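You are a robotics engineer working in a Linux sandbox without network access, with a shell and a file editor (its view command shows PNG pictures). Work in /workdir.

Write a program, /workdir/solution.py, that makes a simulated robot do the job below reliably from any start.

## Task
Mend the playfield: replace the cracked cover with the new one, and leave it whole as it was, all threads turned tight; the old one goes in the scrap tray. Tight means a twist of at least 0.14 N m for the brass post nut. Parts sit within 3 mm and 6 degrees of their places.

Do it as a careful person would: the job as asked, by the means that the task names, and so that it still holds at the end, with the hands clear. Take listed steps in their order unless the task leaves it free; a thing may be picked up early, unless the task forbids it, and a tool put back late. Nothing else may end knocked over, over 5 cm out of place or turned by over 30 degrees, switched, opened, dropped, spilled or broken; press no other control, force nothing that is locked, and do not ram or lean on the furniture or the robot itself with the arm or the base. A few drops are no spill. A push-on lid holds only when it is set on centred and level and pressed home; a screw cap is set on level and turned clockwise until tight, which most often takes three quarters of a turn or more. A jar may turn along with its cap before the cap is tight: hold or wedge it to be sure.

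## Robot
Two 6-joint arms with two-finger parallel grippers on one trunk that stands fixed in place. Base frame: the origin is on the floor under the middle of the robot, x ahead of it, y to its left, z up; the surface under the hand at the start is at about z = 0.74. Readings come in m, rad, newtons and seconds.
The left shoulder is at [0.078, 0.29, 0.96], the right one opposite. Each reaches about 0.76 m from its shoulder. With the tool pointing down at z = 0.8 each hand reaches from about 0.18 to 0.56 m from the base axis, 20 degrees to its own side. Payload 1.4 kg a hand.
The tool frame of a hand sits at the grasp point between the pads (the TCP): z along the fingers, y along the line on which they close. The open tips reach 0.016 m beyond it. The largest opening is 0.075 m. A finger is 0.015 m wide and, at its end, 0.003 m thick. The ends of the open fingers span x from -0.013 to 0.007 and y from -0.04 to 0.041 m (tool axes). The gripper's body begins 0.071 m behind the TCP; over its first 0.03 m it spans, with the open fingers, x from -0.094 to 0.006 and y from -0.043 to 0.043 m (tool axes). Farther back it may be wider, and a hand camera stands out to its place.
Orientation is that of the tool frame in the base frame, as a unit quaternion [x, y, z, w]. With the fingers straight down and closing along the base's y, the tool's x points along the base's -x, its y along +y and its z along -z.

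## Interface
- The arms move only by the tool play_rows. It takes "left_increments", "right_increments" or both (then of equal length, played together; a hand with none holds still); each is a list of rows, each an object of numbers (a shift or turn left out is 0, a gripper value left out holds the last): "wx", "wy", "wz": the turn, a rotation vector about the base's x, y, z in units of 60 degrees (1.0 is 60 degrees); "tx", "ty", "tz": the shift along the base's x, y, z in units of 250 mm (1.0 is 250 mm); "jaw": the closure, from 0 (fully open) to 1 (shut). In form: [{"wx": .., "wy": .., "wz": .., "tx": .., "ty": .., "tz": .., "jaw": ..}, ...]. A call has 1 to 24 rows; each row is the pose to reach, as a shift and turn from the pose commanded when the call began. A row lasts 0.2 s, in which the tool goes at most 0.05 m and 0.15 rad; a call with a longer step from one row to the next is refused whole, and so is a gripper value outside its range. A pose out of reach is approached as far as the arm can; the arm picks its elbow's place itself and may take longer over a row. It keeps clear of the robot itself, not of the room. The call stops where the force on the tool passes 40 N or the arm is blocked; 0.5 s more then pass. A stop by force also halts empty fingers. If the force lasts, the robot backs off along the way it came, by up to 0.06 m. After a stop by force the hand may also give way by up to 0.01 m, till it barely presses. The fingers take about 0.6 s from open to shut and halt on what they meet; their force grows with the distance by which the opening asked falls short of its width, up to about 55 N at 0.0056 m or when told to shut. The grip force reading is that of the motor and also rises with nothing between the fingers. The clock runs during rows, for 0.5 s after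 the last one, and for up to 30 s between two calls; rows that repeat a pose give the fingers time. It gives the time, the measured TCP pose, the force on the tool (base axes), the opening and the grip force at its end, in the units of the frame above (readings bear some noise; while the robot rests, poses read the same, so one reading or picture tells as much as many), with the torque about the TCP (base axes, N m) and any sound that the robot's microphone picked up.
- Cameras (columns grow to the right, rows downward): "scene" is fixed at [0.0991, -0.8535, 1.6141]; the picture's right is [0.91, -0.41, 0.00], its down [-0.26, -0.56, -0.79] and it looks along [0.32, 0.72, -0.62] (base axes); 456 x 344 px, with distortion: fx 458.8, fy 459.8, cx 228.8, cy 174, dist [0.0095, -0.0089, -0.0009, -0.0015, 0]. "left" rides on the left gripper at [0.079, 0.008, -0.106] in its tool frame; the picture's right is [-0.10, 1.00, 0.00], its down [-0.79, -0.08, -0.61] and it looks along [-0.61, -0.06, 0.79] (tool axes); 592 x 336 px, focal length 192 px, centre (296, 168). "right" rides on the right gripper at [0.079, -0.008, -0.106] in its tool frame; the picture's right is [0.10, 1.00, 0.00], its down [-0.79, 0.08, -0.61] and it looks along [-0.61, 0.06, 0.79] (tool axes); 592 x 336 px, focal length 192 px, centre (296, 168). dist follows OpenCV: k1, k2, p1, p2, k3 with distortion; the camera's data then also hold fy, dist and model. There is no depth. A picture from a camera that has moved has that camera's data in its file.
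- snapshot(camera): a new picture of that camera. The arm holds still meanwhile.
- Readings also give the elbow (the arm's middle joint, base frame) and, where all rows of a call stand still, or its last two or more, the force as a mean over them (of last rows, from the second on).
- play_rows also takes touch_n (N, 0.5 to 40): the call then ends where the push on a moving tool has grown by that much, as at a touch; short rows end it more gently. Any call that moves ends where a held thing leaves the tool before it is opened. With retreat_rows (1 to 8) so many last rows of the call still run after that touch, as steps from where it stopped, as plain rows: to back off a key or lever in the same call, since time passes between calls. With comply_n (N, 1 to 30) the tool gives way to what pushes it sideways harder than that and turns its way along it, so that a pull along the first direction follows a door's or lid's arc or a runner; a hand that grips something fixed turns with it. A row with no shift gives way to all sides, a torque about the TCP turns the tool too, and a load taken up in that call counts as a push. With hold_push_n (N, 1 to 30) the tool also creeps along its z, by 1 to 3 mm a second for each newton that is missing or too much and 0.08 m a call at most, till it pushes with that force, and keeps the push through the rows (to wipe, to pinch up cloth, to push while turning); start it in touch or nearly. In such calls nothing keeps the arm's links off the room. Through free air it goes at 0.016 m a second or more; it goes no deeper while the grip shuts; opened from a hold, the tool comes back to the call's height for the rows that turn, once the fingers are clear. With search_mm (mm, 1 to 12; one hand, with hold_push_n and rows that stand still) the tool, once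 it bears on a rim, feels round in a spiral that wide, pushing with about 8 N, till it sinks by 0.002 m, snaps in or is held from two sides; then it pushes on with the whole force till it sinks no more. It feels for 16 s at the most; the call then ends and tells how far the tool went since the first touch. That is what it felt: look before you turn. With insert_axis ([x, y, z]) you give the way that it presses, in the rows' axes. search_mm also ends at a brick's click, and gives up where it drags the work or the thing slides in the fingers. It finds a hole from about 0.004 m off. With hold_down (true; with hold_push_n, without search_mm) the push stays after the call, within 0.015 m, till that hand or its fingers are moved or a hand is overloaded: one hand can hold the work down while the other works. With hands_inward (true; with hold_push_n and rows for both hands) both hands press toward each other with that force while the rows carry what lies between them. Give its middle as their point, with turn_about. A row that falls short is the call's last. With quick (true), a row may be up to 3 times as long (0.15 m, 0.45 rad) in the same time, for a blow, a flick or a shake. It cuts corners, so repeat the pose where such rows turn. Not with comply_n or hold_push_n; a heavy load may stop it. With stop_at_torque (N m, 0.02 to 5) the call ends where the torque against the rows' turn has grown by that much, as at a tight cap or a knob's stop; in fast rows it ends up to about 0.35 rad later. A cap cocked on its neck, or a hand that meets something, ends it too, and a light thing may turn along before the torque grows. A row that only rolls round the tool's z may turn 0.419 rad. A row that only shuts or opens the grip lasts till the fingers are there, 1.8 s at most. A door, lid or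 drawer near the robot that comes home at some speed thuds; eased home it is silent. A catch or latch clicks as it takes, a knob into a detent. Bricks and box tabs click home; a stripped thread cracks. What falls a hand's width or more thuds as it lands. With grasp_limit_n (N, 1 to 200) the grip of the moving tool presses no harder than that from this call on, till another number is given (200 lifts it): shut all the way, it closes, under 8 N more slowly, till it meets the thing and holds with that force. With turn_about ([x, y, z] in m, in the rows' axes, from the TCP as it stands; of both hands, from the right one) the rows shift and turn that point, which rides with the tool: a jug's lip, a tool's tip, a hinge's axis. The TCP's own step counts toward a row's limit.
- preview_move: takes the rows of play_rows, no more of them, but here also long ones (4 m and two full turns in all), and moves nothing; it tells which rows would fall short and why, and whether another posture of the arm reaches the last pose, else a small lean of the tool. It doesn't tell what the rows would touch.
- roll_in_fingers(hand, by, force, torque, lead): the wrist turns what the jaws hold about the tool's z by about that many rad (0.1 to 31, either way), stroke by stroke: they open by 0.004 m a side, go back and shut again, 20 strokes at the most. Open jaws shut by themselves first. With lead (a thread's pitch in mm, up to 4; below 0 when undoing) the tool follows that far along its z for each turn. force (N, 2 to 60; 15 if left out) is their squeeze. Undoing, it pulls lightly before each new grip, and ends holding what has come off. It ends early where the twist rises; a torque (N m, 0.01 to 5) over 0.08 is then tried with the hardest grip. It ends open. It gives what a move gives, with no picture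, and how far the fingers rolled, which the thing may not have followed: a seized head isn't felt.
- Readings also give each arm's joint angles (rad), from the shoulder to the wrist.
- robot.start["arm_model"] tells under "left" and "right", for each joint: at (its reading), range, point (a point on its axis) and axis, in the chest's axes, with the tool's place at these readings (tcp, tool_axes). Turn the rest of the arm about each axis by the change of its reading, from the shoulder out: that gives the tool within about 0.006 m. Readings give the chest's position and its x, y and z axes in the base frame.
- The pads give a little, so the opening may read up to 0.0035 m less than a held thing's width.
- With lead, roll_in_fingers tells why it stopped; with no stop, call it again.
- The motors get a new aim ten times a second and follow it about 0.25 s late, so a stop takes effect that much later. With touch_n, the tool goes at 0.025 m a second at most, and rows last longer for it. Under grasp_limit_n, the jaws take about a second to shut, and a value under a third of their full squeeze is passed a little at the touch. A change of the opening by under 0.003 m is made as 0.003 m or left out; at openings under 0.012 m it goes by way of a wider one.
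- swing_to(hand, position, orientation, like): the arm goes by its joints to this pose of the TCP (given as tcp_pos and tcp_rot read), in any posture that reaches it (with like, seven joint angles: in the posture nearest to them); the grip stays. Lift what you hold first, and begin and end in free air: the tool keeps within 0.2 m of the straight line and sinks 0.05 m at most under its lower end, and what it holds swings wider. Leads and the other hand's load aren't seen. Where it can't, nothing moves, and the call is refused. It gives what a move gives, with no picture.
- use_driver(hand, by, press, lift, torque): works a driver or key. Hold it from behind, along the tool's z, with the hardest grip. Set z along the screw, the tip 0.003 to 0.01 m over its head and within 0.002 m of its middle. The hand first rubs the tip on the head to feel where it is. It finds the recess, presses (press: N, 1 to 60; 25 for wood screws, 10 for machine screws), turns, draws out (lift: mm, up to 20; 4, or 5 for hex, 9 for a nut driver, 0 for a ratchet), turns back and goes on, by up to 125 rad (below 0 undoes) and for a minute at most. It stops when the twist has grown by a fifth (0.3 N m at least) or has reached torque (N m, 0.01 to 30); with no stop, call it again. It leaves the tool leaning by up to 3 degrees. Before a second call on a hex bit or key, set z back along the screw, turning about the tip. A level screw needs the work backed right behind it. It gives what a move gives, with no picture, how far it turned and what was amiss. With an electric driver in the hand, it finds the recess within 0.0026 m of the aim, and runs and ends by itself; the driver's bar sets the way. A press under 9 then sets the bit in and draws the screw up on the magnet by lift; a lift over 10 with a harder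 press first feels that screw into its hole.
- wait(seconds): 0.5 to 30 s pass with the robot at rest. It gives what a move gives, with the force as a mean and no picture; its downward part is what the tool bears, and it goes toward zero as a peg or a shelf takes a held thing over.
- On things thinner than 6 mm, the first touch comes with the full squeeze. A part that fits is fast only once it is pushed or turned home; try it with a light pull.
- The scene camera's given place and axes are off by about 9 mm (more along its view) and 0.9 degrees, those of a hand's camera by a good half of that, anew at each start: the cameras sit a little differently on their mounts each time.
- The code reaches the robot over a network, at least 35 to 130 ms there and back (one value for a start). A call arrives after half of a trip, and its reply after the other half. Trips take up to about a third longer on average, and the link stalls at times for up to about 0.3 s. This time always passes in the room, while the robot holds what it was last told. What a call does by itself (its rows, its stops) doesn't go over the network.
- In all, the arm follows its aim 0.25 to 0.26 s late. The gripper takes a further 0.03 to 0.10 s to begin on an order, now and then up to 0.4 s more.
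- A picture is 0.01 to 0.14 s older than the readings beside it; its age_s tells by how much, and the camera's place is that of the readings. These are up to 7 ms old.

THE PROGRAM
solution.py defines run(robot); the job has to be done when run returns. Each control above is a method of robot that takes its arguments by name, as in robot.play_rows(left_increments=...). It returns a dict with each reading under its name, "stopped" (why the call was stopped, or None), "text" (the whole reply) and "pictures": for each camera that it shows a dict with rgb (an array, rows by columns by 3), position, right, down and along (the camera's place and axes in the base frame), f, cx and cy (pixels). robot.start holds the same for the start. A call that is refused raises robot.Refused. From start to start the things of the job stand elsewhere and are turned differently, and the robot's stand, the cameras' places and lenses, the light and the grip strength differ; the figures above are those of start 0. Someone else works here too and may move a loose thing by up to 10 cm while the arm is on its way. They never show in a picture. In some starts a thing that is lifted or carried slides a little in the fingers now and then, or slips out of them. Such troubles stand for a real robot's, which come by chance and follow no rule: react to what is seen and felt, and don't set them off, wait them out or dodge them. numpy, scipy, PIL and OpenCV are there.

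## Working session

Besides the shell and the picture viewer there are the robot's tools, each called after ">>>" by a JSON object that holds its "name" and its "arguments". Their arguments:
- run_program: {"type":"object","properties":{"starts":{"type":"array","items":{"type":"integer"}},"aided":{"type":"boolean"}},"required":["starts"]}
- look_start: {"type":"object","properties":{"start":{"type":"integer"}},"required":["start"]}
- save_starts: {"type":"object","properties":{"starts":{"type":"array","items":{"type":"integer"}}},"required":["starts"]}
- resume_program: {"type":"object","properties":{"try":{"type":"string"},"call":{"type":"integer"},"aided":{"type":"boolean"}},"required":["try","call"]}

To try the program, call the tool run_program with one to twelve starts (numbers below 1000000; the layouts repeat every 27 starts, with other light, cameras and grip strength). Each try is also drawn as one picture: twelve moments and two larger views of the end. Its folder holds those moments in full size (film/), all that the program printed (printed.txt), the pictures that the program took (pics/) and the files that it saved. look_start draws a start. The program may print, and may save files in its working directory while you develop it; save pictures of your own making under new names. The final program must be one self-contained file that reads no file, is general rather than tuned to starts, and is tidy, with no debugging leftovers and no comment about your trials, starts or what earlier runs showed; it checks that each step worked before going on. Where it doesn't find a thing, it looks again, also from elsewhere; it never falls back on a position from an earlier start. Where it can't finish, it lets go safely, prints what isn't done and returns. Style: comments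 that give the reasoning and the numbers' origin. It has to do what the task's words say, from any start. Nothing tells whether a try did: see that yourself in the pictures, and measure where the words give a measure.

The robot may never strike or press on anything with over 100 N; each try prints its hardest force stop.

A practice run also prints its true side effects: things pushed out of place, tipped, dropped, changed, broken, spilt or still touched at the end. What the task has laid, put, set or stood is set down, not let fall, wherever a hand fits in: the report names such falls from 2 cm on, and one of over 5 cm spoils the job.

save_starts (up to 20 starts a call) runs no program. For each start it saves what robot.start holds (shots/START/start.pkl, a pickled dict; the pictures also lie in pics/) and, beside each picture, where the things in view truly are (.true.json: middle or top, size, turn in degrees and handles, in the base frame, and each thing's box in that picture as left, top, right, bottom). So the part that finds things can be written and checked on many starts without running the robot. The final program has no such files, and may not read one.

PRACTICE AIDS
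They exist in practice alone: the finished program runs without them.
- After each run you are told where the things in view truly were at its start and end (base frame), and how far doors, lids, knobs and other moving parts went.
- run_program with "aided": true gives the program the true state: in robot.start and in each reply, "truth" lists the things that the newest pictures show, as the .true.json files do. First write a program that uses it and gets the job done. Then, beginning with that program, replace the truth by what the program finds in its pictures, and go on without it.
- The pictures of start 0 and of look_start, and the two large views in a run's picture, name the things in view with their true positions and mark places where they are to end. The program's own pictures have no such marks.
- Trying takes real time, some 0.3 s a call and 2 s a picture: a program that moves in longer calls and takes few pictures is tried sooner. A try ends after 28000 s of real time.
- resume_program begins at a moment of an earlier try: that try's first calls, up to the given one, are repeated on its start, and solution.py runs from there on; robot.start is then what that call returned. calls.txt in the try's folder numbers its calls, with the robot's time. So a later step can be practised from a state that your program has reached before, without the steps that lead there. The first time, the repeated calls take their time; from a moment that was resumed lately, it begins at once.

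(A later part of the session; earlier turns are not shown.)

```bash
cd /workdir && cat src/a_geom.py src/b_models.py
```

```text
import copy
import itertools

import cv2
import numpy as np
from scipy.optimize import least_squares
from scipy.spatial import ConvexHull
from scipy.spatial.transform import Rotation

MM = 1e-3
UP = np.array([0.0, 0.0, 1.0])
TABLE = 0.74  # height of the table top, from the task


class Failed(Exception):
    """A step went amiss; another try may mend it."""


# ---------------------------------------------------------------- poses (4 x 4 matrices)

def rot(vector):
    return cv2.Rodrigues(np.asarray(vector, float).reshape(3))[0]


def rotvec(R):
    return Rotation.from_matrix(R).as_rotvec()


def frame(R=None, p=(0, 0, 0)):
    T = np.eye(4)
    T[:3, 3] = p
    if R is not None:
        T[:3, :3] = R
    return T


def level(p, yaw):
    return frame(rot([0, 0, yaw]), p)


def inv(T):
    return frame(T[:3, :3].T, -T[:3, :3].T @ T[:3, 3])


def apply(T, points):
    return np.asarray(points, float) @ T[:3, :3].T + T[:3, 3]


def gap(A, B):
    """Shift and turn (base axes) that take pose B to pose A."""
    return np.r_[A[:3, 3] - B[:3, 3], rotvec(A[:3, :3] @ B[:3, :3].T)]


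def moved(T, d):
    """Pose T after a shift d[:3] and, if given, a turn d[3:] about its own origin."""
    return frame(rot(d[3:]) @ T[:3, :3] if len(d) > 3 else T[:3, :3], T[:3, 3] + d[:3])


def raised(T, dz):
    return moved(T, dz * UP)


def yaw_of(T):
    return np.arctan2(T[1, 0] - T[0, 1], T[0, 0] + T[1, 1])


def tilt_of(T):
    return np.arccos(np.clip(T[2, 2], -1, 1))


def wrap(angle):
    return (angle + np.pi) % (2 * np.pi) - np.pi


def norm(v):
    return float(np.linalg.norm(v))


def unit(v):
    return v / (np.linalg.norm(v, axis=-1, keepdims=True) + 1e-12)


def tool_pose(point, heading, lean, tool_point=(0, 0, 0)):
    """Tool pose that brings tool_point to point, with the jaws closing along a level line.

    The camera sits behind the fingers as seen along the heading, and the fingers
    lean from straight down toward the heading.
    """
    R = rot([0, 0, heading]) @ rot([0, -lean, 0]) @ np.diag([-1.0, 1.0, -1.0])
    return frame(R, np.asarray(point, float) - R @ np.asarray(tool_point, float))


# ---------------------------------------------------------------- arm kinematics

class Linkage:
    """Closed-form posture of one arm; the link lengths come from the robot's arm_model."""

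    def __init__(self, start, side):
        model = start["arm_model"][side]
        joints = [0, 1, 3, 4, 5, 6]  # the third entry is a dummy without an axis
        points = np.array(model["point"])[joints] + start["chest position"]
        axes = np.array(model["axis"])[joints]
        at = np.array(model["at"])[joints]
        self.limits = np.array(model["range"])[joints]
        self.base = np.r_[points[0, :2], points[1, 2]]
        self.offset = norm(points[1] - self.base)
        upper, fore = points[2] - points[1], points[3] - points[2]
        self.upper, self.fore = norm(upper), norm(fore)
        self.straight = at[2] - np.arccos(unit(upper) @ unit(fore))  # elbow reading at full stretch
        centre = points[4] + axes[4] * (axes[4] @ (points[5] - points[4]))  # the last two axes meet here
        self.link = norm(centre - points[3])
        self.tool = np.array(model["tool_axes"]) @ (np.add(model["tcp"], start["chest position"]) - centre)

    def posture(self, T):
        """(room, axes, points): the least angle to a joint's end, and the joints' lines."""
        R = T[:3, :3]
        centre = T[:3, 3] - R @ self.tool
        out = unit((centre - self.base) * [1, 1, 0])
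        side = np.array([-out[1], out[0], 0.0])
        pitch = np.arctan2(R[:, 2] @ out, R[2, 2]) % (2 * np.pi)
        link = np.sin(pitch) * out + np.cos(pitch) * UP
        ahead = np.sin(pitch) * UP - np.cos(pitch) * out
        wrist, shoulder = centre - self.link * link, self.base + self.offset * out
        r, h = (wrist - shoulder) @ out, wrist[2] - shoulder[2]
        cos = (r * r + h * h - self.upper ** 2 - self.fore ** 2) / (2 * self.upper * self.fore)
        bend = np.arccos(np.clip(cos, -1, 1))
        lift = np.arctan2(r, h) - np.arctan2(self.fore * np.sin(bend), self.upper + self.fore * np.cos(bend))
        q = np.array([lift, bend + self.straight, pitch - lift - bend - self.straight,
                      np.pi / 2 + np.arcsin(np.clip(R[:, 2] @ side, -1, 1)),
                      np.arctan2(R[:, 1] @ ahead, -R[:, 0] @ ahead)])
        # Near full stretch the arm is stiff and its force reading poor: 0.3 rad counts as the elbow's end.
        room = min((q - self.limits[1:, 0]).min(), (self.limits[1:, 1] - q).min(), bend - 0.3 - max(cos - 1, 0))
        elbow = shoulder + self.upper * (np.sin(lift) * out + np.cos(lift) * UP)
        return (room, np.array([UP, side, side, side, ahead, R[:, 2]]),
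                np.array([self.base, shoulder, elbow, wrist, centre, centre]))

    def outward(self, point):
        return np.arctan2(point[1] - self.base[1], point[0] - self.base[0])

    def heading(self, T):
        """The direction square to the closing line, within half a turn of the arm's own."""
        out = self.outward(T[:3, 3])
        return out + wrap(np.arctan2(-T[0, 1], T[1, 1]) - out)

    def room(self, *poses):
        return min(self.posture(T)[0] for T in poses)

    def jacobian(self, T):
        _, axes, points = self.posture(T)
        return np.vstack([np.cross(axes, T[:3, 3] - points).T, axes.T])


# ---------------------------------------------------------------- what the things look like
# Shapes are in mm, measured from close pictures of the parts. Only the ratio of the two
# colours at an edge is used, which shade and colour cast leave as it is.

COLOURS = dict(cream=(225, 205, 140), ivory=(250, 245, 205), blue=(25, 55, 165), red=(200, 35, 35),
               green=(55, 115, 70), black=(35, 33, 35), table=(105, 110, 120), wood=(150, 110, 60),
               white=(230, 230, 230), yellowed=(150, 120, 50), moss=(65, 80, 50), rust=(110, 55, 28),
               orange=(200, 90, 20))
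OPPONENTS = np.array([[0.2, 0.2, 0.2], [1, -1, 0], [0.5, 0.5, -1]], np.float32)


def tone(rgb):
    """Log brightness, red against green, yellow against blue; the 20 tames the grain in the dark."""
    return np.log(np.asarray(rgb, np.float32) + 20) @ OPPONENTS.T


class Outline:
    """Points on a thing's visible edges, each with a normal, a tangent and the step in tone across it."""

    def __init__(self):
        self.points, self.normals, self.tangents, self.steps = (np.zeros((0, 3)) for _ in range(4))
        self.face = np.zeros(0)  # 1: shows only while the side face below it does, -1: only while not
        self.solids = []  # corner points of convex parts that can hide the edges

    def add(self, points, normals, inside, outside, face=0, tangents=None):
        n = len(points)
        normals = np.broadcast_to(normals, (n, 3))
        tangents = np.cross(UP, normals) if tangents is None else np.broadcast_to(tangents, (n, 3))
        self.points = np.vstack([self.points, points * MM])
        self.normals = np.vstack([self.normals, normals])
        self.tangents = np.vstack([self.tangents, tangents])
        self.steps = np.vstack([self.steps, np.tile(tone(COLOURS[outside]) - tone(COLOURS[inside]), (n, 1))])
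        self.face = np.r_[self.face, np.full(n, face)]

    def line(self, a, b, left, right, trim=1.5, face=0):
        a, b = np.array([*a, 0.0]), np.array([*b, 0.0])
        length, d = norm(b - a), unit(b - a)
        along = np.linspace(trim, length - trim, max(3, round(length / 3)))
        self.add(a + along[:, None] * d, [d[1], -d[0], 0], left, right, face)

    def polygon(self, corners, inside, outside):
        for a, b in zip(corners, corners[1:] + corners[:1]):
            self.line(a, b, inside, outside, trim=3)

    def arc(self, centre, radii, span, inside, outside, n):
        rx, ry = np.broadcast_to(radii, 2)
        t = np.radians(span[0] + (span[1] - span[0]) * (np.arange(n) + 0.5) / n)
        self.add(np.c_[centre[0] + rx * np.cos(t), centre[1] + ry * np.sin(t), 0 * t],
                 unit(np.c_[ry * np.cos(t), rx * np.sin(t), 0 * t]), inside, outside)

    def rounded(self, corners, radius, inside, outside):
        """The line at this distance round a polygon whose corners run anticlockwise."""
        corners = np.array(corners, float)
        after = np.roll(corners, -1, axis=0)
        normals = unit((after - corners)[:, ::-1] * [1, -1])
        angles = np.degrees(np.arctan2(normals[:, 1], normals[:, 0]))
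        for k, (a, b, normal) in enumerate(zip(corners, after, normals)):
            self.line(a + radius * normal, b + radius * normal, inside, outside)
            turn = (angles[k] - angles[k - 1]) % 360
            self.arc(a, radius, (angles[k] - turn, angles[k]), inside, outside, round(turn / 20))

    def diamond(self, x, y, w, h, inside, outside):
        self.polygon([(x, y + h), (x - w, y), (x, y - h), (x + w, y)], inside, outside)

    def heart(self, x, y, sx, sy, inside, outside, first=0.75, n=10):
        """The usual heart curve without its cusps; with sy below 0 it is a spade's blade."""
        def curve(t):
            return np.c_[x + sx * 16 * np.sin(t) ** 3,
                         y + sy * (13 * np.cos(t) - 5 * np.cos(2 * t) - 2 * np.cos(3 * t) - np.cos(4 * t)), 0 * t]
        t = np.linspace(first, 2.4, n)
        t = np.r_[t, -t]
        self.add(curve(t), unit(np.cross(UP, curve(t + 1e-3) - curve(t))) * np.sign(sy), inside, outside)


def prism(centres, radius, z0, z1):
    """Corner points (m) of an upright prism round some circles (mm)."""
    t = np.arange(12) * np.pi / 6
    ring = np.concatenate([np.add(c, radius * np.c_[np.cos(t), np.sin(t)]) for c in centres])
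    return np.vstack([np.c_[ring, np.full(len(ring), z)] for z in (z0, z1)]) * MM


def corners(x, y):
    return np.array([(-x, -y), (x, -y), (x, y), (-x, y)])


# The cover's frame: the middle of its top face, y toward its narrow end.
HOLES = np.array([(-18.0, 54.0), (-18.0, -30.0), (18.0, -54.0)])  # far stud, plain pin, near stud
COVER_RIM, COVER_THICK = 11.5, 3 * MM  # its edge runs this far (mm) round the holes
# The playfield's frame: the middle of its top face, x away from the blue band.
FIELD_TOP = TABLE + 24 * MM
SEAT = np.array([-35.0, 6.0, 32.0])  # the fitted cover's frame in it
POSTS = HOLES + SEAT[:2]
FAR, NEAR = 0, 2
COVER_TOP, REST_TOP, TRAY_FLOOR = FIELD_TOP + SEAT[2] * MM, TABLE + 14 * MM, TABLE + 4 * MM
PITCH, THREAD = 0.8 * MM, 4.8 * MM  # an M5 thread, which a nut leaves after six turns
STUD_HEIGHT = 10 * MM  # the studs' tapered tips stand this far above the cover

# Convex solids, as corner points. A nut's frame is the middle of its underside; its bore shows
# as a black dot a little below its top face. The tray's is the middle of its floor.
NUT, BORE = np.vstack([prism([(0, 0)], 10, 4, 14), prism([(0, 0)], 5.5, 0, 4)]), 13.2 * MM * UP
HEAD = 9 * MM * UP  # the middle of its knurled head
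COVER = prism(HOLES, COVER_RIM, -3, 0)
REST = prism(corners(38, 34) + (-6, -7), 2, -17, -3)  # in the frame of the cover that lies on it
RAILS = [prism([(-40, y), (28, y)], 6, -17, -3) for y in (23, -37)]
TRAY = np.vstack([prism(corners(45, 75), *part) for part in ((10, 18, 21), (7, -3, 18))])
TRAY_WALLS = [prism(corners(51, 81)[[k - 1, k]], 4, -4, 21) for k in range(4)]
SLAB, LEAFLET = prism(corners(109, 84), 1, -24, 0), prism([(-210, 148), (210, 148)], 1, -24, -20)
LEAFLET = np.vstack([LEAFLET, LEAFLET + [0, 0.19, 0], LEAFLET + [0, 0.134, 0.262]])
FITTINGS = [prism(POSTS, 13, 0, 32), np.vstack([prism([(28, -36)], 14, 0, 18), prism([(90, -60)], 8, 0, 18)])]
STUDS = {post: prism([POSTS[post]], 11, 30, 47) for post in (FAR, NEAR)}  # with their nuts


RIM, FACE, HOLE = 1, 2, 3


def nut_parts(eye):
    """(solid, kind) of a nut's parts from back to front, as seen from this height (mm) in its frame."""
    def part(radius, z0, z1, kind):
        return prism([(0, 0)], radius, z0, z1), kind
    collar, head = part(6, 0, 4, RIM), part(10, 4, 14, RIM)
    if eye > 4:
        return [collar, head] + [part(10, 14, 14, FACE), part(2.5, 13.6, 13.6, HOLE)] * bool(eye > 14)
    return [head, part(10, 4, 4, FACE), collar] + [part(6, 0, 0, FACE), part(2.5, 0.4, 0.4, HOLE)] * bool(eye < 0)


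def playfield_outline():
    o = Outline()
    rim = [((-81, 85), (-110, 85), "blue"), ((-110, 85), (-110, -85), "blue"), ((-110, -85), (-81, -85), "blue"),
           ((-79, -85), (-5, -85), "red"), ((6, -85), (110, -85), "cream"), ((110, -85), (110, -21), "cream"),
           ((110, -2), (110, 85), "ivory"), ((110, 85), (41, 85), "ivory"), ((17, 85), (-79, 85), "cream")]
    for a, b, colour in rim:
        o.line(a, b, colour, "table", face=-1)
        if colour in ("blue", "red"):  # cream is too like the wooden side to be told from it
            o.line(a, b, colour, "wood", face=1)
    o.line((-79.3, -47), (-79.3, 85), "blue", "cream")
    o.line((-79.3, -47.7), (-0.4, -85), "cream", "red", trim=5)
    o.arc((93.6, 53.7), (82.5, 74.2), (157, 280), "green", "cream", 55)
    o.arc((93.7, 53.7), (66.3, 57.9), (150, 282), "ivory", "green", 48)
    for y in (60.3, 26.1, -8.05):
        o.polygon([(-102.9, y), (-95.85, y - 16.4), (-88.8, y)], "cream", "blue")
    o.diamond(74.95, 23.85, 8.0, 11.85, "red", "ivory")
    o.heart(83.7, 61.25, 0.71, 0.72, "red", "ivory")
    o.heart(50.6, 62.65, 0.64, -0.61, "black", "ivory", first=1.15, n=8)
    o.solids = [*FITTINGS, *STUDS.values()]
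    return o


def cover_outline(face, border, print_, ground=None):
    o = Outline()
    if ground:
        o.rounded(HOLES, COVER_RIM, border, ground)
    o.rounded(HOLES + [0, 0.15], 7.67, face, border)
    for hole in HOLES:
        o.arc(hole, 2.85, (0, 360), "black", face, 6)
    o.heart(-4.0, -23.0, 0.68, 0.67, print_, face)
    o.diamond(-10.0, 6.0, 6.7, 9.5, print_, face)
    o.heart(-15.05, 31.7, 0.35, -0.34, border, face, first=1.3, n=4)
    return o


# A finger in the tool's axes (mm), y counted outward from its pad: the pad's end and
# sloping far edge, and the ridge of its back. These make its silhouette for the hand's camera.
PAD_EDGE = np.array([(6.5, 0.3, 15.4), (-4.5, 0.3, 15.75), (-14.7, 0.3, 5), (-24.9, 0.3, -10), (-40.6, 0.3, -35)])
BACK_EDGE = np.array([(6.6, 2.5, 15), (7.9, 6.6, -13.8), (9.1, 12, -30), (10, 19.4, -50)])
FULL_OPENING = 0.075


def finger_outline(camera):
    """The silhouette of the fully open fingers from this place (m) in the tool's frame."""
    o = Outline()
    for sign in (-1, 1):
        for edge, outward in ((PAD_EDGE, -sign), (BACK_EDGE, sign)):
            corners = (edge + [0, FULL_OPENING / 2 / MM, 0]) * [1, sign, 1]
            for a, b in zip(corners, corners[1:]):
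                length, d = norm(b - a), unit(b - a)
                normal = unit(np.cross(d, a - camera / MM))
                o.add(a + np.linspace(2, length - 2, round(length / 2.4))[:, None] * d,
                      normal * np.sign(normal[1] * outward), "black", "table", tangents=d)
    return o


def gripper_solids(opening):
    """Convex parts (tool frame, m) that together hide what the gripper hides from its camera."""
    rear = [(x, y, -60) for x in (-60, 8) for y in (0, 28)]
    parts = [np.vstack([PAD_EDGE[:4], BACK_EDGE[:2]]), np.vstack([PAD_EDGE[3:], BACK_EDGE[1:], rear])]
    solids = [(part * MM + [0, opening / 2, 0]) * [1, sign, 1] for part in parts for sign in (-1, 1)]
    return solids + [np.array([(x, y, z) for x in (-90, 6) for y in (-62, 62) for z in (-66, -125)]) * MM]


def finger_points(opening):
    """Points (tool frame, m) on the fingers' edges."""
    return np.vstack([(FINGER + [0, opening / 2, 0]) * [1, sign, 1] for sign in (-1, 1)])


FINGER = np.vstack([np.linspace(a, b, 5) for edge in (PAD_EDGE, BACK_EDGE) for a, b in zip(edge, edge[1:])]) * MM
# Points on the front of the gripper's body and on the camera's case.
BODY = np.hstack([np.mgrid[-94:7:20, -60:61:20, -71:-70].reshape(3, -1), np.mgrid[65:94:14, -22:23:22, -120:-91:14].reshape(3, -1)]).T * MM
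PLAYFIELD = playfield_outline()
NEW_COVER = cover_outline("white", "blue", "red")
OLD_COVER, SCRAPPED_COVER = (cover_outline("yellowed", "moss", "rust", ground) for ground in (None, "orange"))
```

```bash
cd /workdir && cat src/d_hand.py
```

```text
# ---------------------------------------------------------------- the hands

def trunk_gap(T):
    """How far the gripper's body stays from x = 0.155 m, about where preview_move sees the trunk in its way."""
    return apply(T, BODY)[:, 0].min() - 0.155


class ArmErrors:
    """Learns where a tool truly is for a read pose, from pictures of the playfield.

    Most of the error is an offset in each joint and a sag that grows with the lever of the
    hand's weight. A shift and a turn take up how far the playfield's assumed place is off,
    and a smooth local term (a Gaussian process) whatever is left.
    """

    SPREAD = np.r_[np.radians([1.5, 1.5, 1.5, 3, 3, 3]), np.radians([3, 3, 3]), 0.02, 0.02, 0.004, np.radians(2)]
    LOCAL = np.repeat([1.0 * MM, np.radians(0.35)], 3)
    PLAY = np.radians(0.12)  # play in each gear, which changes from one move to the next

    def __init__(self, linkage):
        self.linkage = linkage
        self.values = np.zeros(len(self.SPREAD))
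        self.reads, self.trues, self.noises = [], [], []
        self.weights = np.zeros((0, 6))

    def _model(self, read):
        """The true pose by the joint model, and its slope in the model's values."""
        _, axes, points = self.linkage.posture(read)
        J = self.linkage.jacobian(read)
        levers = J[2, 1:4]
        turns = self.values[:6] + np.r_[0, self.values[6:9] * levers, 0, 0]
        middle = np.array([0.45, 0.1, 0.0])
        T = read
        for axis, point, turn in [*zip(axes[::-1], points[::-1], turns[::-1]), (UP, middle, self.values[12])]:
            R = rot(axis * turn)
            T = frame(R, point - R @ point) @ T
        slope = np.c_[J, J[:, 1:4] * levers, np.eye(6, 3), np.r_[np.cross(UP, read[:3, 3] - middle), UP]]
        return moved(T, self.values[9:12]), slope

    def _nearness(self, read):
        """Poses count as alike within about 8 cm and 0.5 rad."""
        reads = np.array(self.reads).reshape(-1, 4, 4)
        shift = ((reads[:, :3, 3] - read[:3, 3]) ** 2).sum(1) / 0.08 ** 2
        turn = ((reads[:, :3, :3] - read[:3, :3]) ** 2).sum((1, 2)) / 2 / 0.5 ** 2
        return np.exp(-0.5 * (shift + turn))

    def learn(self, read, true, covariance):
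        alike = np.flatnonzero(self._nearness(read) > 0.98)
        if len(alike) >= 3 or len(self.reads) >= 70:  # keeps the sums small and the samples spread
            drop = alike[0] if len(alike) else 0
            del self.reads[drop], self.trues[drop], self.noises[drop]
        J = self.linkage.jacobian(read)
        self.reads.append(read)
        self.trues.append(true)
        self.noises.append(covariance + self.PLAY ** 2 * J @ J.T + np.diag((0.2 * self.LOCAL) ** 2))
        C = np.kron(np.array([self._nearness(r) for r in self.reads]), np.diag(self.LOCAL ** 2))
        for k, noise in enumerate(self.noises):
            C[6 * k:6 * k + 6, 6 * k:6 * k + 6] += noise
        for _ in range(2):
            poses, slopes = zip(*map(self._model, self.reads))
            B = np.vstack(slopes)
            error = np.concatenate([gap(a, b) for a, b in zip(self.trues, poses)]) + B @ self.values
            solved = np.linalg.solve(C + (B * self.SPREAD ** 2) @ B.T, error)
            self.values = self.SPREAD ** 2 * (B.T @ solved)
        self.weights = solved.reshape(-1, 6) * self.LOCAL ** 2

    def true(self, read):
        return moved(self._model(read)[0], self._nearness(read) @ self.weights)

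    def read(self, true):
        read = true
        for _ in range(3):
            read = moved(read, gap(true, self.true(read)))
        return read


class Hand:
    """One arm with its gripper and camera. Poses handed to it are true poses in the room."""

    def __init__(self, robot, side):
        self.robot, self.side, self.reply = robot, side, robot.start
        self.linkage = Linkage(robot.start, side)
        self.errors = ArmErrors(self.linkage)
        self.aim = self.reading()  # the pose last commanded; rows count from it
        self.given_mount = inv(self.aim) @ View(robot.start["pictures"][side]).pose
        self.mount = self.given_mount  # the camera's frame in the tool's
        self.field = None  # the playfield's pose, once known
        self.held, self.shape = None, None  # a carried thing's frame in the tool's, and its solid

    # -- readings

    def reading(self):
        return frame(Rotation.from_quat(self.reply[self.side + "_tcp_rot"]).as_matrix(), self.reply[self.side + "_tcp_pos"])

    def pose(self):
        return self.errors.true(self.reading())

    def goal(self):
        """The true pose that the last command asks for."""
        return self.errors.true(self.aim)

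    def opening(self):
        return self.reply[self.side + "_width"]

    def force(self):
        return np.array(self.reply[self.side + "_wrist_force"])

    def twist(self):
        return self.reply[self.side + "_torque"][2]

    def room(self, *poses):
        """The least angle that these poses leave to a joint's end; 1 cm to the trunk counts as 0.05 rad."""
        reads = [moved(T, gap(T, self.errors.true(T))) for T in poses]
        return min(self.linkage.room(*reads), 5 * trunk_gap(reads[0]))

    def bottom(self, T):
        """Height of the lowest point of the fingers and what they carry, with the tool at T."""
        return apply(T, np.vstack([apply(self.held, self.shape), finger_points(self.opening())]))[:, 2].min()

    def lost_load(self):
        """The thinnest thing to be carried is a nut, 14 mm from face to face."""
        return self.held is not None and (self.opening() < 8 * MM or "left the tool" in str(self.reply["stopped"]))

    # -- moving

    def play(self, aims, openings=None, **options):
        """One row for each read pose in aims. Tells whether they were all within reach."""
        openings = openings if isinstance(openings, list) else [openings] * len(aims)
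        for first in range(0, len(aims), 24):
            rows = []
            for aim, opening in zip(aims[first:first + 24], openings[first:]):
                d = gap(aim, self.aim) / np.repeat([0.25, np.pi / 3], 3)
                rows.append(dict(zip(("tx", "ty", "tz", "wx", "wy", "wz"), d.tolist())))
                if opening is not None:
                    rows[-1]["jaw"] = float(np.clip(1 - opening / FULL_OPENING, 0, 1))
            try:
                self.reply = self.robot.play_rows(**{self.side + "_increments": rows}, **options)
            except self.robot.Refused as refusal:
                raise Failed(f"a move was refused: {refusal}")
            short = "out of reach" in self.reply["text"]
            self.aim = self.reading() if short or self.reply["stopped"] else aim  # as the robot does
            if self.lost_load():
                raise Failed(f"the {self.side} hand lost what it held")
            if short:
                return False
            if self.reply["stopped"] and "touch_n" not in options:
                raise Failed(f"the {self.side} arm stopped: {self.reply['stopped']}")
        return True

    def line(self, start, end, step):
        """Poses after start up to end, within the limits of a row (0.05 m, 0.15 rad).

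        The heading goes the way round that the wrist can, which may be the longer one.
        """
        swing = self.linkage.heading(end) - self.linkage.heading(start)
        rest = gap(moved(end, np.r_[0, 0, 0, -swing * UP]), start)
        n = int(max(1, np.ceil(norm(rest[:3]) / step), np.ceil(np.hypot(norm(rest[3:]), swing) / 0.133)))
        return [moved(moved(start, rest * k / n), np.r_[0, 0, 0, swing * k / n * UP]) for k in range(1, n + 1)]

    def move(self, *poses, step=0.03, opening=None, rest=1):
        aims = [self.aim]
        for pose in poses:
            aims += self.line(aims[-1], self.errors.read(pose), step)
        way = [moved(aim, [max(0, 0.01 - trunk_gap(aim)), 0, 0]) for aim in aims[1:-1]]  # bows round the trunk
        return self.play(way + aims[-1:] * (1 + rest), opening)

    def nudge(self, d, step=0.03, opening=None, rest=0, **options):
        aims = self.line(self.aim, moved(self.aim, np.asarray(d, float)), step)
        return self.play(aims + aims[-1:] * rest, opening, **options)

    def travel(self, target, height, opening=None, step=0.03):
        """Goes up to this height at least, over, and down to target."""
        for _ in range(3):  # a stretch out of reach on the way only breaks off the call
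            start = self.goal()
            low = norm((target - start)[:2, 3]) < 0.015  # a shift on the spot needs no lift
            ends = [raised(T, max(0, height - T[2, 3])) for T in (start, target) if not low]
            if self.move(*ends, target, opening=opening, step=step):
                return
        if norm(gap(target, self.pose())[:3]) > 0.02:
            raise Failed(f"a place is out of the {self.side} arm's reach")

    def carry(self, target):
        """Takes the held thing to target, gently and just high enough to clear the studs."""
        under = max(T[2, 3] - self.bottom(T) for T in (self.goal(), target))
        self.travel(target, COVER_TOP + STUD_HEIGHT + 6 * MM + under, step=0.015)

    def jaws(self, opening, **options):
        self.play([self.aim], opening, **options)

    def release(self, opening):
        self.held = self.shape = None
        self.jaws(opening)
        self.nudge(0.035 * UP, 0.012)

    def approach(self, find, heights, tolerance):
        """Steers by pictures to the pose find(view), by way of these heights above it.

        Each step is the error that one picture shows, so the arm's sag and the camera's own
        errors drop out. The gears' play of about 2 mm may call for a few last corrections;
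        a joint that breaks free overshoots, so these go only part of the way.
        """
        for height in heights:
            view = self.look()
            self.nudge(gap(raised(find(view), height), view.tool), 0.012, rest=1)
        for last in (False, False, False, False, True):
            view = self.look(learn=not heights)
            error = gap(find(view), view.tool)
            if norm(error[:2]) < tolerance and abs(error[2]) < 2 * MM and norm(error[3:]) < 0.02 or last:
                break
            self.nudge(0.7 * (error if norm(error[3:]) > 0.015 else error[:3]), 0.012, rest=1)
        if norm(error[:3]) > tolerance + 4 * MM:
            raise Failed(f"the {self.side} hand does not get to its place")
        return view

    # -- seeing

    def calibrate(self, pictures):
        """Finds the camera's true mount from the open fingers; in the mean of several
        pictures the background blurs away and the fingers stay."""
        view = View(dict(pictures[0], rgb=np.mean([p["rgb"] for p in pictures], axis=0)))
        fit = fit_outline(view, inv(self.given_mount), finger_outline(self.given_mount[:3, 3]),
                          (22, 8, 4, 2), (5 * MM, np.radians(0.5)))
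        if fit is None or fit.count < 50:
            return False
        self.mount = inv(fit.pose)
        return True

    def view(self, picture):
        """A picture of this hand's camera, posed by the readings and the learnt errors."""
        view = View(picture)
        view.read = view.pose @ inv(self.given_mount)
        view.pose = self.errors.true(view.read) @ self.mount
        return view.without(view.pose @ inv(self.mount), gripper_solids(self.opening()))

    def past_load(self, view):
        """The view with the carried thing blanked out."""
        return view if self.held is None else view.without(view.pose @ inv(self.mount) @ self.held, [self.shape])

    def anchor(self, view, learn=True):
        """Sets the camera's pose by the playfield, where enough of it shows."""
        guess, known = inv(view.pose) @ self.field, len(self.errors.reads) >= 3
        if not self.errors.reads:  # an arm that has learnt nothing may be centimetres off
            found = locate(view, PLAYFIELD, self.field[:3, 3], 0.1, 3 * MM, 60)
            if found is None:
                return
            guess = inv(view.pose) @ found
        fit = fit_outline(self.past_load(view), guess, PLAYFIELD, (10 if known else 20, 5, 3, 2),
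                          (3 * MM, np.radians(1)) if known else (0.02, 0.1), inv(self.mount)[:3, 3])
        if fit is None or fit.count < 60 or fit.share < 0.4:
            return
        view.pose, view.fix = self.field @ inv(fit.pose), fit
        if learn:
            R = np.kron(np.eye(2), view.pose[:3, :3])
            self.errors.learn(view.read, view.pose @ inv(self.mount), R @ fit.covariance @ R.T)

    def look(self, learn=True):
        """A new picture. Learn only in free air: a push bends the arm unseen by its readings."""
        view = self.view(self.robot.snapshot(camera=self.side)["pictures"][self.side])
        self.anchor(view, learn)
        view.tool = view.pose @ inv(self.mount)
        return view
```

```bash
cd /workdir && cat src/c_vision.py
```

```text
# ---------------------------------------------------------------- finding things in pictures

class View:
    """A picture with its camera; pose is the best estimate of the camera's frame in the room."""

    def __init__(self, picture):
        self.rgb = picture["rgb"].astype(np.float32)
        self.focal = np.array([picture["f"], picture.get("fy", picture["f"])])
        self.centre = np.array([picture["cx"], picture["cy"]]) - 0.5
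        axes = np.array([picture["right"], picture["down"], picture["along"]]).T
        self.pose = frame(Rotation.from_matrix(axes).as_matrix(), picture["position"])
        self.hidden = np.zeros(self.rgb.shape[:2], np.uint8)
        self.fix = None  # the fit of the playfield, if it gave the pose

    def pixel(self, points):
        """Pixels of points in the camera's frame (the scene lens bends them by under a pixel)."""
        return points[..., :2] / np.maximum(points[..., 2:], 1e-3) * self.focal + self.centre

    def project(self, points):
        return self.pixel(apply(inv(self.pose), points))

    def on_level(self, pixel, z):
        """Where the pixel's ray meets this height."""
        ray = self.pose[:3, :3] @ np.r_[(pixel - self.centre) / self.focal, 1]
        return self.pose[:3, 3] + ray * (z - self.pose[2, 3]) / min(ray[2], -1e-3)

    def colours(self, pixels):
        pixels = pixels.astype(np.float32)
        return cv2.remap(self.rgb, pixels[..., 0], pixels[..., 1], cv2.INTER_LINEAR, borderMode=cv2.BORDER_REPLICATE)

    def silhouettes(self, T, solids):
        """Mask of these convex parts, whose frame is T in the camera's."""
        mask = np.zeros_like(self.hidden)
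        for solid in solids:
            corners = apply(T, solid)
            corners = corners[corners[:, 2] > 5 * MM]
            if len(corners) > 2:
                hull = cv2.convexHull(np.clip(self.pixel(corners), -3000, 3000).round().astype(np.int32))
                cv2.fillConvexPoly(mask, hull, 1)
        return mask

    def without(self, T, solids):
        """A copy that ignores these solids, whose frame is T in the room, and 3 pixels round them."""
        view = copy.copy(self)
        view.hidden = self.hidden | cv2.dilate(self.silhouettes(inv(self.pose) @ T, solids), np.ones((7, 7), np.uint8))
        return view

    def shows(self, pixels, hidden=None):
        hidden = self.hidden if hidden is None else hidden
        size = np.array(hidden.shape[::-1])
        u, v = np.moveaxis(np.clip(pixels, 0, size - 1).round().astype(int), -1, 0)
        return np.all((pixels > 3) & (pixels < size - 4), axis=-1) & (hidden[v, u] == 0)

    def plan(self, middle, half, cell):
        """The picture laid on the level square round middle: (points, colours, seen)."""
        g = np.arange(-half, half + cell / 2, cell)
        points = np.stack([*np.meshgrid(g, g), np.zeros((len(g), len(g)))], axis=-1) + middle
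        local = apply(inv(self.pose), points)
        pixels = self.pixel(local)
        return points, self.colours(pixels), self.shows(pixels) & (local[..., 2] > 0.02)


def edge_profiles(view, T, outline, reach):
    """Looks for each visible edge point within reach pixels across its expected place.

    Gives the points' indices, pixels and normals, and for each half pixel along the
    normal a refined offset and how well a colour step there matches the expected one.
    """
    local = apply(T, outline.points)
    pixels = view.pixel(local)
    facing = (unit(inv(T)[:3, 3] - outline.points) * outline.normals).sum(1)
    usable = view.shows(pixels, view.hidden | view.silhouettes(T, outline.solids)) & (local[:, 2] > 0.02)
    usable &= ~((outline.face < 0) & (facing > 0) | (outline.face > 0) & (facing < 0.2))
    index = np.flatnonzero(usable)
    if len(index) < 4:
        return None
    pixels, points = pixels[index], outline.points[index]
    tangents = unit(view.pixel(apply(T, points + 1e-4 * outline.tangents[index])) - pixels)
    normals = tangents[:, ::-1] * [1, -1]
    outward = view.pixel(apply(T, points + 1e-4 * outline.normals[index])) - pixels
    normals *= np.sign((normals * outward).sum(1))[:, None]
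    offsets = np.arange(-2 * reach - 4, 2 * reach + 5) / 2
    line = pixels[:, None] + offsets[:, None] * normals[:, None]
    side = 0.8 * tangents[:, None]
    profile = (2 * view.colours(line) + view.colours(line + side) + view.colours(line - side)) / 4
    inside, outside = (profile[:, :-8] + profile[:, 1:-7]) / 2, (profile[:, 8:] + profile[:, 7:-1]) / 2
    step, wanted = tone(outside) - tone(inside), outline.steps[index][:, None]
    likeness = (unit(step) * unit(wanted)).sum(2)
    strength = np.linalg.norm(step, axis=2) / np.linalg.norm(wanted, axis=2)
    match = np.clip((likeness - 0.6) / 0.3, 0, 1) * np.clip(2 * strength, 0, 1)  # glare may halve a step
    slope, direction = profile[:, 2:] - profile[:, :-2], unit(outside - inside)
    before, here, after = ((part * direction).sum(2) for part in (slope[:, 2:-4], slope[:, 3:-3], slope[:, 4:-2]))
    steepest = (here >= before) & (here > after) & (here > 3)
    vertex = np.clip(0.5 * (before - after) / np.minimum(before - 2 * here + after, -1e-3), -0.5, 0.5)
    return index, pixels, normals, offsets[4:-4] + vertex / 2, match * steepest


class Fit:
    """An outline's pose in the camera's frame, with the count and share of edge points that agree."""

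    def __init__(self, pose, count, share, covariance):
        self.pose, self.count, self.share, self.covariance = pose, count, share, covariance


def fit_outline(view, guess, outline, reaches, spread=(0.01, 0.05), pivot=(0, 0, 0)):
    """Robust fit of an outline's pose to the picture, in ever narrower search bands.

    spread is how far (m, rad, about the pivot in the camera's frame) the guess may be off;
    it only settles what the picture leaves open. Gives a Fit or None.
    """
    T, fit, to_pivot = guess.copy(), None, frame(None, -np.asarray(pivot, float))
    prior = np.diag(1 / np.repeat(spread, 3) ** 2)
    for stage, reach in enumerate(reaches):
        found = edge_profiles(view, T, outline, reach)
        if found is None:
            return None
        index, pixels, normals, offsets, score = found
        rows, expected = np.arange(len(index)), np.zeros(len(index))
        if stage == 0:  # the edges first vote for a common shift, so that none latches on to a neighbour
            g = np.arange(-reach, reach + 1)
            shifts = np.stack(np.meshgrid(g, g), axis=-1).reshape(-1, 2)
            votes = cv2.blur(cv2.dilate(score.astype(np.float32), np.ones((1, 5), np.uint8)), (3, 1))
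            columns = np.clip(np.round((shifts @ normals.T + reach) * 2).astype(int), 0, votes.shape[1] - 1)
            expected = normals @ shifts[votes[rows, columns].sum(1).argmax()]
        best = (score * np.exp(-0.5 * ((offsets - expected[:, None]) / (0.6 * reach)) ** 2)).argmax(1)
        good = score[rows, best] > 0.25
        if good.sum() < 8:
            return None
        normals, trust = normals[good], score[rows, best][good]
        targets = pixels[good] + offsets[rows, best][good, None] * normals
        for round_ in range(6):
            local = apply(T, outline.points[index[good]])
            residual = ((targets - view.pixel(local)) * normals).sum(1)
            across = normals * view.focal / local[:, 2:]
            gradient = np.c_[across, -(across * local[:, :2]).sum(1) / local[:, 2]]
            J = np.c_[gradient, np.cross(local - pivot, gradient)]
            stray = (residual - expected[good] * (round_ == 0)) / max(1.0, reach * (0.7 if round_ < 3 else 0.4))
            weight = trust * np.clip(1 - stray ** 2, 0, 1) ** 2 / 0.5 ** 2  # an edge is good to half a pixel
            back = to_pivot @ guess @ inv(to_pivot @ T)
            information = J.T @ (J * weight[:, None]) + prior
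            d = np.linalg.solve(information, J.T @ (weight * residual) + prior @ np.r_[back[:3, 3], rotvec(back[:3, :3])])
            T = inv(to_pivot) @ frame(rot(d[3:]), d[:3]) @ to_pivot @ T
        count = int((np.abs(residual) < 0.7).sum())
        fit = Fit(T, count, count / len(index), np.linalg.inv(information))
    return fit


def sweep_outline(view, outline, middle, half, cell, turns=72, keep=4):
    """Level poses, best first, at which an outline matches the picture in a square round middle."""
    points, colours, seen = view.plan(middle, half, cell)
    smooth = cv2.GaussianBlur(tone(colours), (0, 0), 1.3)
    slopes = np.stack(np.gradient(smooth, axis=(1, 0)))
    slopes *= cv2.erode(seen.astype(np.uint8), np.ones((3, 3), np.uint8))[..., None]
    slopes /= np.sqrt((slopes ** 2).sum((0, 3), keepdims=True)) + 0.08  # strong edges count no more than clear ones
    radius = int(np.linalg.norm(outline.points, axis=1).max() / cell) + 2
    slopes = [cv2.copyMakeBorder(s.astype(np.float32), *[radius] * 4, cv2.BORDER_CONSTANT) for s in slopes]
    use = outline.face <= 0
    best, best_yaw = np.full(seen.shape, -np.inf), np.zeros(seen.shape)
    for yaw in np.arange(turns) * 2 * np.pi / turns:
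        R = rot([0, 0, yaw])
        u, v = (outline.points[use] @ R.T / cell + radius).round().astype(int).T[:2]
        score = 0
        for slope, part in zip(slopes, (outline.normals[use] @ R.T).T):
            kernel = np.zeros((2 * radius + 1, 2 * radius + 1, 3), np.float32)
            np.add.at(kernel, (v, u), part[:, None] * unit(outline.steps[use]))
            score = score + cv2.matchTemplate(slope, kernel, cv2.TM_CCORR)
        best_yaw[score > best] = yaw
        best = np.maximum(best, score)
    poses = []
    for _ in range(keep):
        peak = np.unravel_index(best.argmax(), best.shape)
        poses.append(level(points[peak], best_yaw[peak]))
        best[np.linalg.norm(points - points[peak], axis=-1) < 0.015] = -np.inf
    return poses


def refit(view, outline, guess, spread=(4 * MM, 0.06), least=30):
    """Pose in the room of a printed thing that lies close to the guess, or None."""
    local = inv(view.pose) @ guess
    fits = (fit_outline(view, local, outline, (reach, 4, 2, 2), spread, local[:3, 3]) for reach in (8, 16))
    return next((view.pose @ fit.pose for fit in fits if fit and fit.count >= least and fit.share > 0.45), None)


def locate(view, outline, middle, half, cell, least):
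    """Pose in the room of a flat printed thing that lies level at middle's height, or None.

    The leaflet shows the same things, but smaller and on a slope: a match counts only if
    its own perspective puts it at that height and level, within the cameras' errors.
    """
    best = None
    for pose in sweep_outline(view, outline, middle, half, cell):
        guess = inv(view.pose) @ pose
        fit = fit_outline(view, guess, outline, (8, 4, 2, 2), (0.01, 0.06), guess[:3, 3])
        if fit and fit.count >= least and fit.share > 0.5 and (best is None or fit.count > best.count):
            found = view.pose @ fit.pose
            if abs(found[2, 3] - middle[2]) < 0.03 and tilt_of(found) < np.radians(12):
                best = fit
    return best and view.pose @ best.pose


def warmth(colours):
    """Hue (0 is red, 1 yellow) and saturation, for warm colours."""
    r, g, b = np.moveaxis(colours, -1, 0)
    return (g - b) / np.maximum(r - b, 1), (r - b) / (r + 4)


def warm_mask(view, hues, least):
    """The pixels with a hue in this band and at least this saturation."""
    hue, saturation = warmth(cv2.GaussianBlur(view.rgb, (0, 0), 0.6))
    return np.uint8((saturation > least) & (hue > hues[0]) & (hue < hues[1]) & (view.hidden == 0))


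def blobs(mask, least):
    """Middle pixels of a mask's patches of at least this area, the largest first."""
    _, _, stats, middles = cv2.connectedComponentsWithStats(mask)
    return [middles[1 + k] for k in np.argsort(-stats[1:, 4]) if stats[1 + k, 4] >= least]


def fit_solid(view, mask, solid, guess, freedoms):
    """Fits a convex solid's silhouette to a mask; the pose may change by the rows of freedoms.

    Gives (score, pose), with a score up to 1: how much of the silhouette the mask fills, less
    how much of a ring round it. A solid that is mostly hidden scores 0.
    """
    corners = view.project(apply(guess, solid))
    size = np.ptp(corners, axis=0).max()
    if not 4 < size < 600:
        return 0.0, guess
    stride, low, high = max(1, int(size / 30)), corners.min(0) - 0.4 * size, corners.max(0) + 0.4 * size
    grid = np.mgrid[int(low[0]):int(high[0]):stride, int(low[1]):int(high[1]):stride].reshape(2, -1).T
    shown = view.shows(grid)
    if shown.sum() < 30:
        return 0.0, guess
    seen = mask[grid[shown, 1], grid[shown, 0]]

    def distance(values, pixels):  # the last value swells the silhouette, as blur does
        hull = cv2.convexHull(view.project(apply(moved(guess, values[:-1] @ freedoms), solid)).astype(np.float32))[:, 0]
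        normals = unit((np.roll(hull, -1, axis=0) - hull)[:, ::-1] * [1, -1])
        return ((pixels @ normals.T - (hull * normals).sum(1)).max(1) - values[-1]) / stride

    def residuals(values, softness):
        filled = 0.5 - 0.5 * np.tanh(distance(values - 1, grid[shown]) / softness)
        return np.r_[filled - seen, 0.3 * (values[:-1] - 1), 2 * (values[-1] - 1)]

    values = np.ones(len(freedoms) + 1)  # counted from 1, since the solver's trial steps are relative
    for softness in (3.0, 1.2):
        values = least_squares(residuals, values, diff_step=0.01, max_nfev=15, ftol=2e-3, args=[softness]).x
    pose, d = moved(guess, (values[:-1] - 1) @ freedoms), distance(np.r_[values[:-1] - 1, 0], grid)
    inside, ring = d[shown] < -1, (d[shown] > 1) & (d[shown] < 4)
    if inside.sum() < max(4, 0.35 * (d < -1).sum()) or ring.sum() < 10:
        return 0.0, guess
    return seen[inside].mean() - seen[ring].mean(), pose


def find_tray(view, *guesses):
    """The scrap tray's frame (middle of its floor, y along its length), or None."""
    orange = warm_mask(view, (0.08, 0.54), 0.66)
    patches = cv2.findContours(orange, cv2.RETR_EXTERNAL, cv2.CHAIN_APPROX_SIMPLE)[0]
    if not patches:
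        return None
    hull = cv2.convexHull(max(patches, key=cv2.contourArea))
    mask = cv2.fillConvexPoly(np.zeros(orange.shape), hull, 1)  # its white label and what lies in it count as tray
    middle = view.on_level((hull.min((0, 1)) + hull.max((0, 1))) / 2, TRAY_FLOOR)
    guesses += tuple(level(middle, yaw) for yaw in np.arange(4) * np.pi / 4)
    freedoms = np.diag([0.02, 0.02, 0, 0, 0, 0.3])[[0, 1, 5]]
    score, pose = best_match(fit_solid(view, mask, TRAY, guess, freedoms) for guess in guesses)
    return pose if score > 0.88 else None


def resting_nuts(foot):
    """The poses in which a nut can rest with its head over the point foot, the upright one first.

    It stands on either face, leans on the rims of its collar and head, or lies on its side.
    """
    ways = [(0, 0), (np.pi, 0), *itertools.product((np.pi / 4, np.pi / 2), np.arange(24) * np.pi / 12)]
    turns = [frame(rot([0, 0, yaw]) @ rot([0, tilt, 0])) for tilt, yaw in ways]
    return [moved(T, foot - np.r_[apply(T, HEAD)[:2], apply(T, NUT)[:, 2].min()]) for T in turns]


def match_nut(view, poses, reach):
    """For each pose of a nut, (score, pose shifted sideways by up to reach to where it fits best).

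    A score adds up evidence, in square mm: brass within the silhouette and none round it, an
    edge along it, an even brightness on the flat faces (the knurled rim is streaked) and a bore
    that stands out. In full view a nut gets 280 to 700, and shade or print of its colour under 200.
    """
    cell, half = 0.7 * MM, 22
    centre, margin = apply(poses[0], HEAD), round(reach / cell)
    middle, zoom = view.project(centre), apply(inv(view.pose), centre)[2] / view.focal[0] / cell
    grid = np.mgrid[-half - margin:half + margin + 1, -half - margin:half + margin + 1].T
    seen, colours = view.shows(middle + grid / zoom), view.colours(middle + grid / zoom)
    hue, saturation = warmth(colours)
    # Brass mirrors what is round it, so it only has to be richer than that; glare and red tell nothing.
    mute = (colours[..., 0] > 240) | (hue <= 0.2) & (saturation > 0.6)
    saturation *= (hue > 0.2) & (hue < 1.1)
    least = np.clip(np.percentile(saturation[np.linalg.norm(grid, axis=-1) > half], 85) + 0.2, 0.3, 0.62)
    brass = np.clip((saturation - least) / 0.1, mute - 1.0, 1)
    brass = cv2.morphologyEx(brass, cv2.MORPH_CLOSE, cv2.getStructuringElement(cv2.MORPH_ELLIPSE, (5, 5)))
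    bright = np.log(colours.mean(-1) + 10)
    slope = np.sqrt(np.square(np.gradient(tone(colours), axis=(0, 1))).sum((0, 3)))
    edge = slope / (slope + 0.08) - 0.4

    def total(image, where):
        return cv2.matchTemplate((image * seen).astype(np.float32), where.astype(np.float32), cv2.TM_CCORR)

    matches = []
    for pose in poses:
        labels = np.zeros((2 * half + 1, 2 * half + 1), np.uint8)
        for part, label in nut_parts(apply(inv(pose), view.pose[:3, 3])[2] / MM):
            corners = (view.project(apply(pose, part)) - middle) * zoom + half
            cv2.fillConvexPoly(labels, cv2.convexHull((corners * 8).round().astype(np.int32)), label, shift=3)
        core, body, halo = (cv2.blur(np.float32(labels > 0), (k, k)) > least for k, least in ((3, 0.99), (3, 0.01), (9, 0.01)))
        face, hole = cv2.erode(np.uint8(labels == FACE), np.ones((3, 3))), labels == HOLE
        # The ring has 1 / 2.6 of the silhouette's area, so an even patch of brass colour gains nothing.
        score = total(brass, labels > 0) - 2.6 * total(np.maximum(brass, 0), halo > body) + 2 * total(edge, body > core)
        if face.sum() > 10:
            area, hole_area = total(1, face) + 1e-3, total(1, hole) + 1e-3
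            mean = total(bright, face) / area
            spread = np.sqrt(np.maximum(total(bright ** 2, face) / area - mean ** 2, 0) + 0.08 ** 2)
            score += 0.7 * area * np.log(0.35 / spread)
            score += hole_area * np.clip(4 * np.abs(mean - total(bright, hole) / hole_area), 0, 3)
        shift = np.array(np.unravel_index(score.argmax(), score.shape))[::-1] - margin
        head = apply(pose, HEAD)
        found = view.on_level(view.project(head) + shift / zoom, head[2])
        matches.append((score.max() * (cell / MM) ** 2, moved(pose, found - head)))
    return matches


def best_match(matches):
    return max(matches, key=lambda match: match[0], default=(0, None))


def judge(views, feet):
    """(score, pose) for each way in which a nut may rest near each of these points, as several views agree on it."""
    for foot in feet:
        for matches in zip(*(match_nut(view, resting_nuts(foot), 0.01) for view in views)):
            scores, nuts = zip(*matches)
            nut = np.median(nuts, axis=0)
            strays = np.linalg.norm((nuts - nut)[:, :3, 3], axis=1) / MM  # 2 mm is what the cameras may be off
            yield np.mean(scores - 15 * np.maximum(strays - 2, 0)), nut


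def find_bore(view, top, reach, glare=False):
    """The middle of an upright nut's top face within reach of top, at that height, or None.

    It shows as a black dot 5 mm wide, with brighter brass on every side of it. Glare can
    bleach the brass; that may be allowed for where no hole of the white cover is in reach.
    """
    cell, radius = 0.5 * MM, 16
    points, colours, seen = view.plan(top, reach + radius * cell, cell)
    bright = np.log(colours[..., 0] + 4)
    y, x = np.mgrid[-radius:radius + 1, -radius:radius + 1] * cell
    r, sector = np.hypot(x, y), np.floor(np.arctan2(y, x) / (np.pi / 3)) % 6

    def mean(image, where):
        return cv2.matchTemplate(image.astype(np.float32), (where / where.sum()).astype(np.float32), cv2.TM_CCORR)

    ring = (r > 4 * MM) & (r < 7.5 * MM)
    dot = mean(bright, r < 2.2 * MM)
    contrast = np.min([mean(bright, ring & (sector == k)) for k in range(6)], axis=0) - dot
    brass = mean(warmth(colours)[1], ring) > 0.6
    contrast *= brass | glare & (mean(colours[..., 0], ring) > 215)
    contrast[mean(seen, r < 2.2 * MM) < 0.3] = 0
    peak = np.unravel_index(contrast.argmax(), contrast.shape)
    if contrast[peak] < 0.2:
        return None
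    middles = points[radius:-radius, radius:-radius]
    weights = np.clip(dot[peak] + 0.4 * contrast[peak] - dot, 0, None) * (np.linalg.norm(middles - middles[peak], axis=-1) < 3 * MM)
    return (middles * weights[..., None]).sum((0, 1)) / weights.sum()
```

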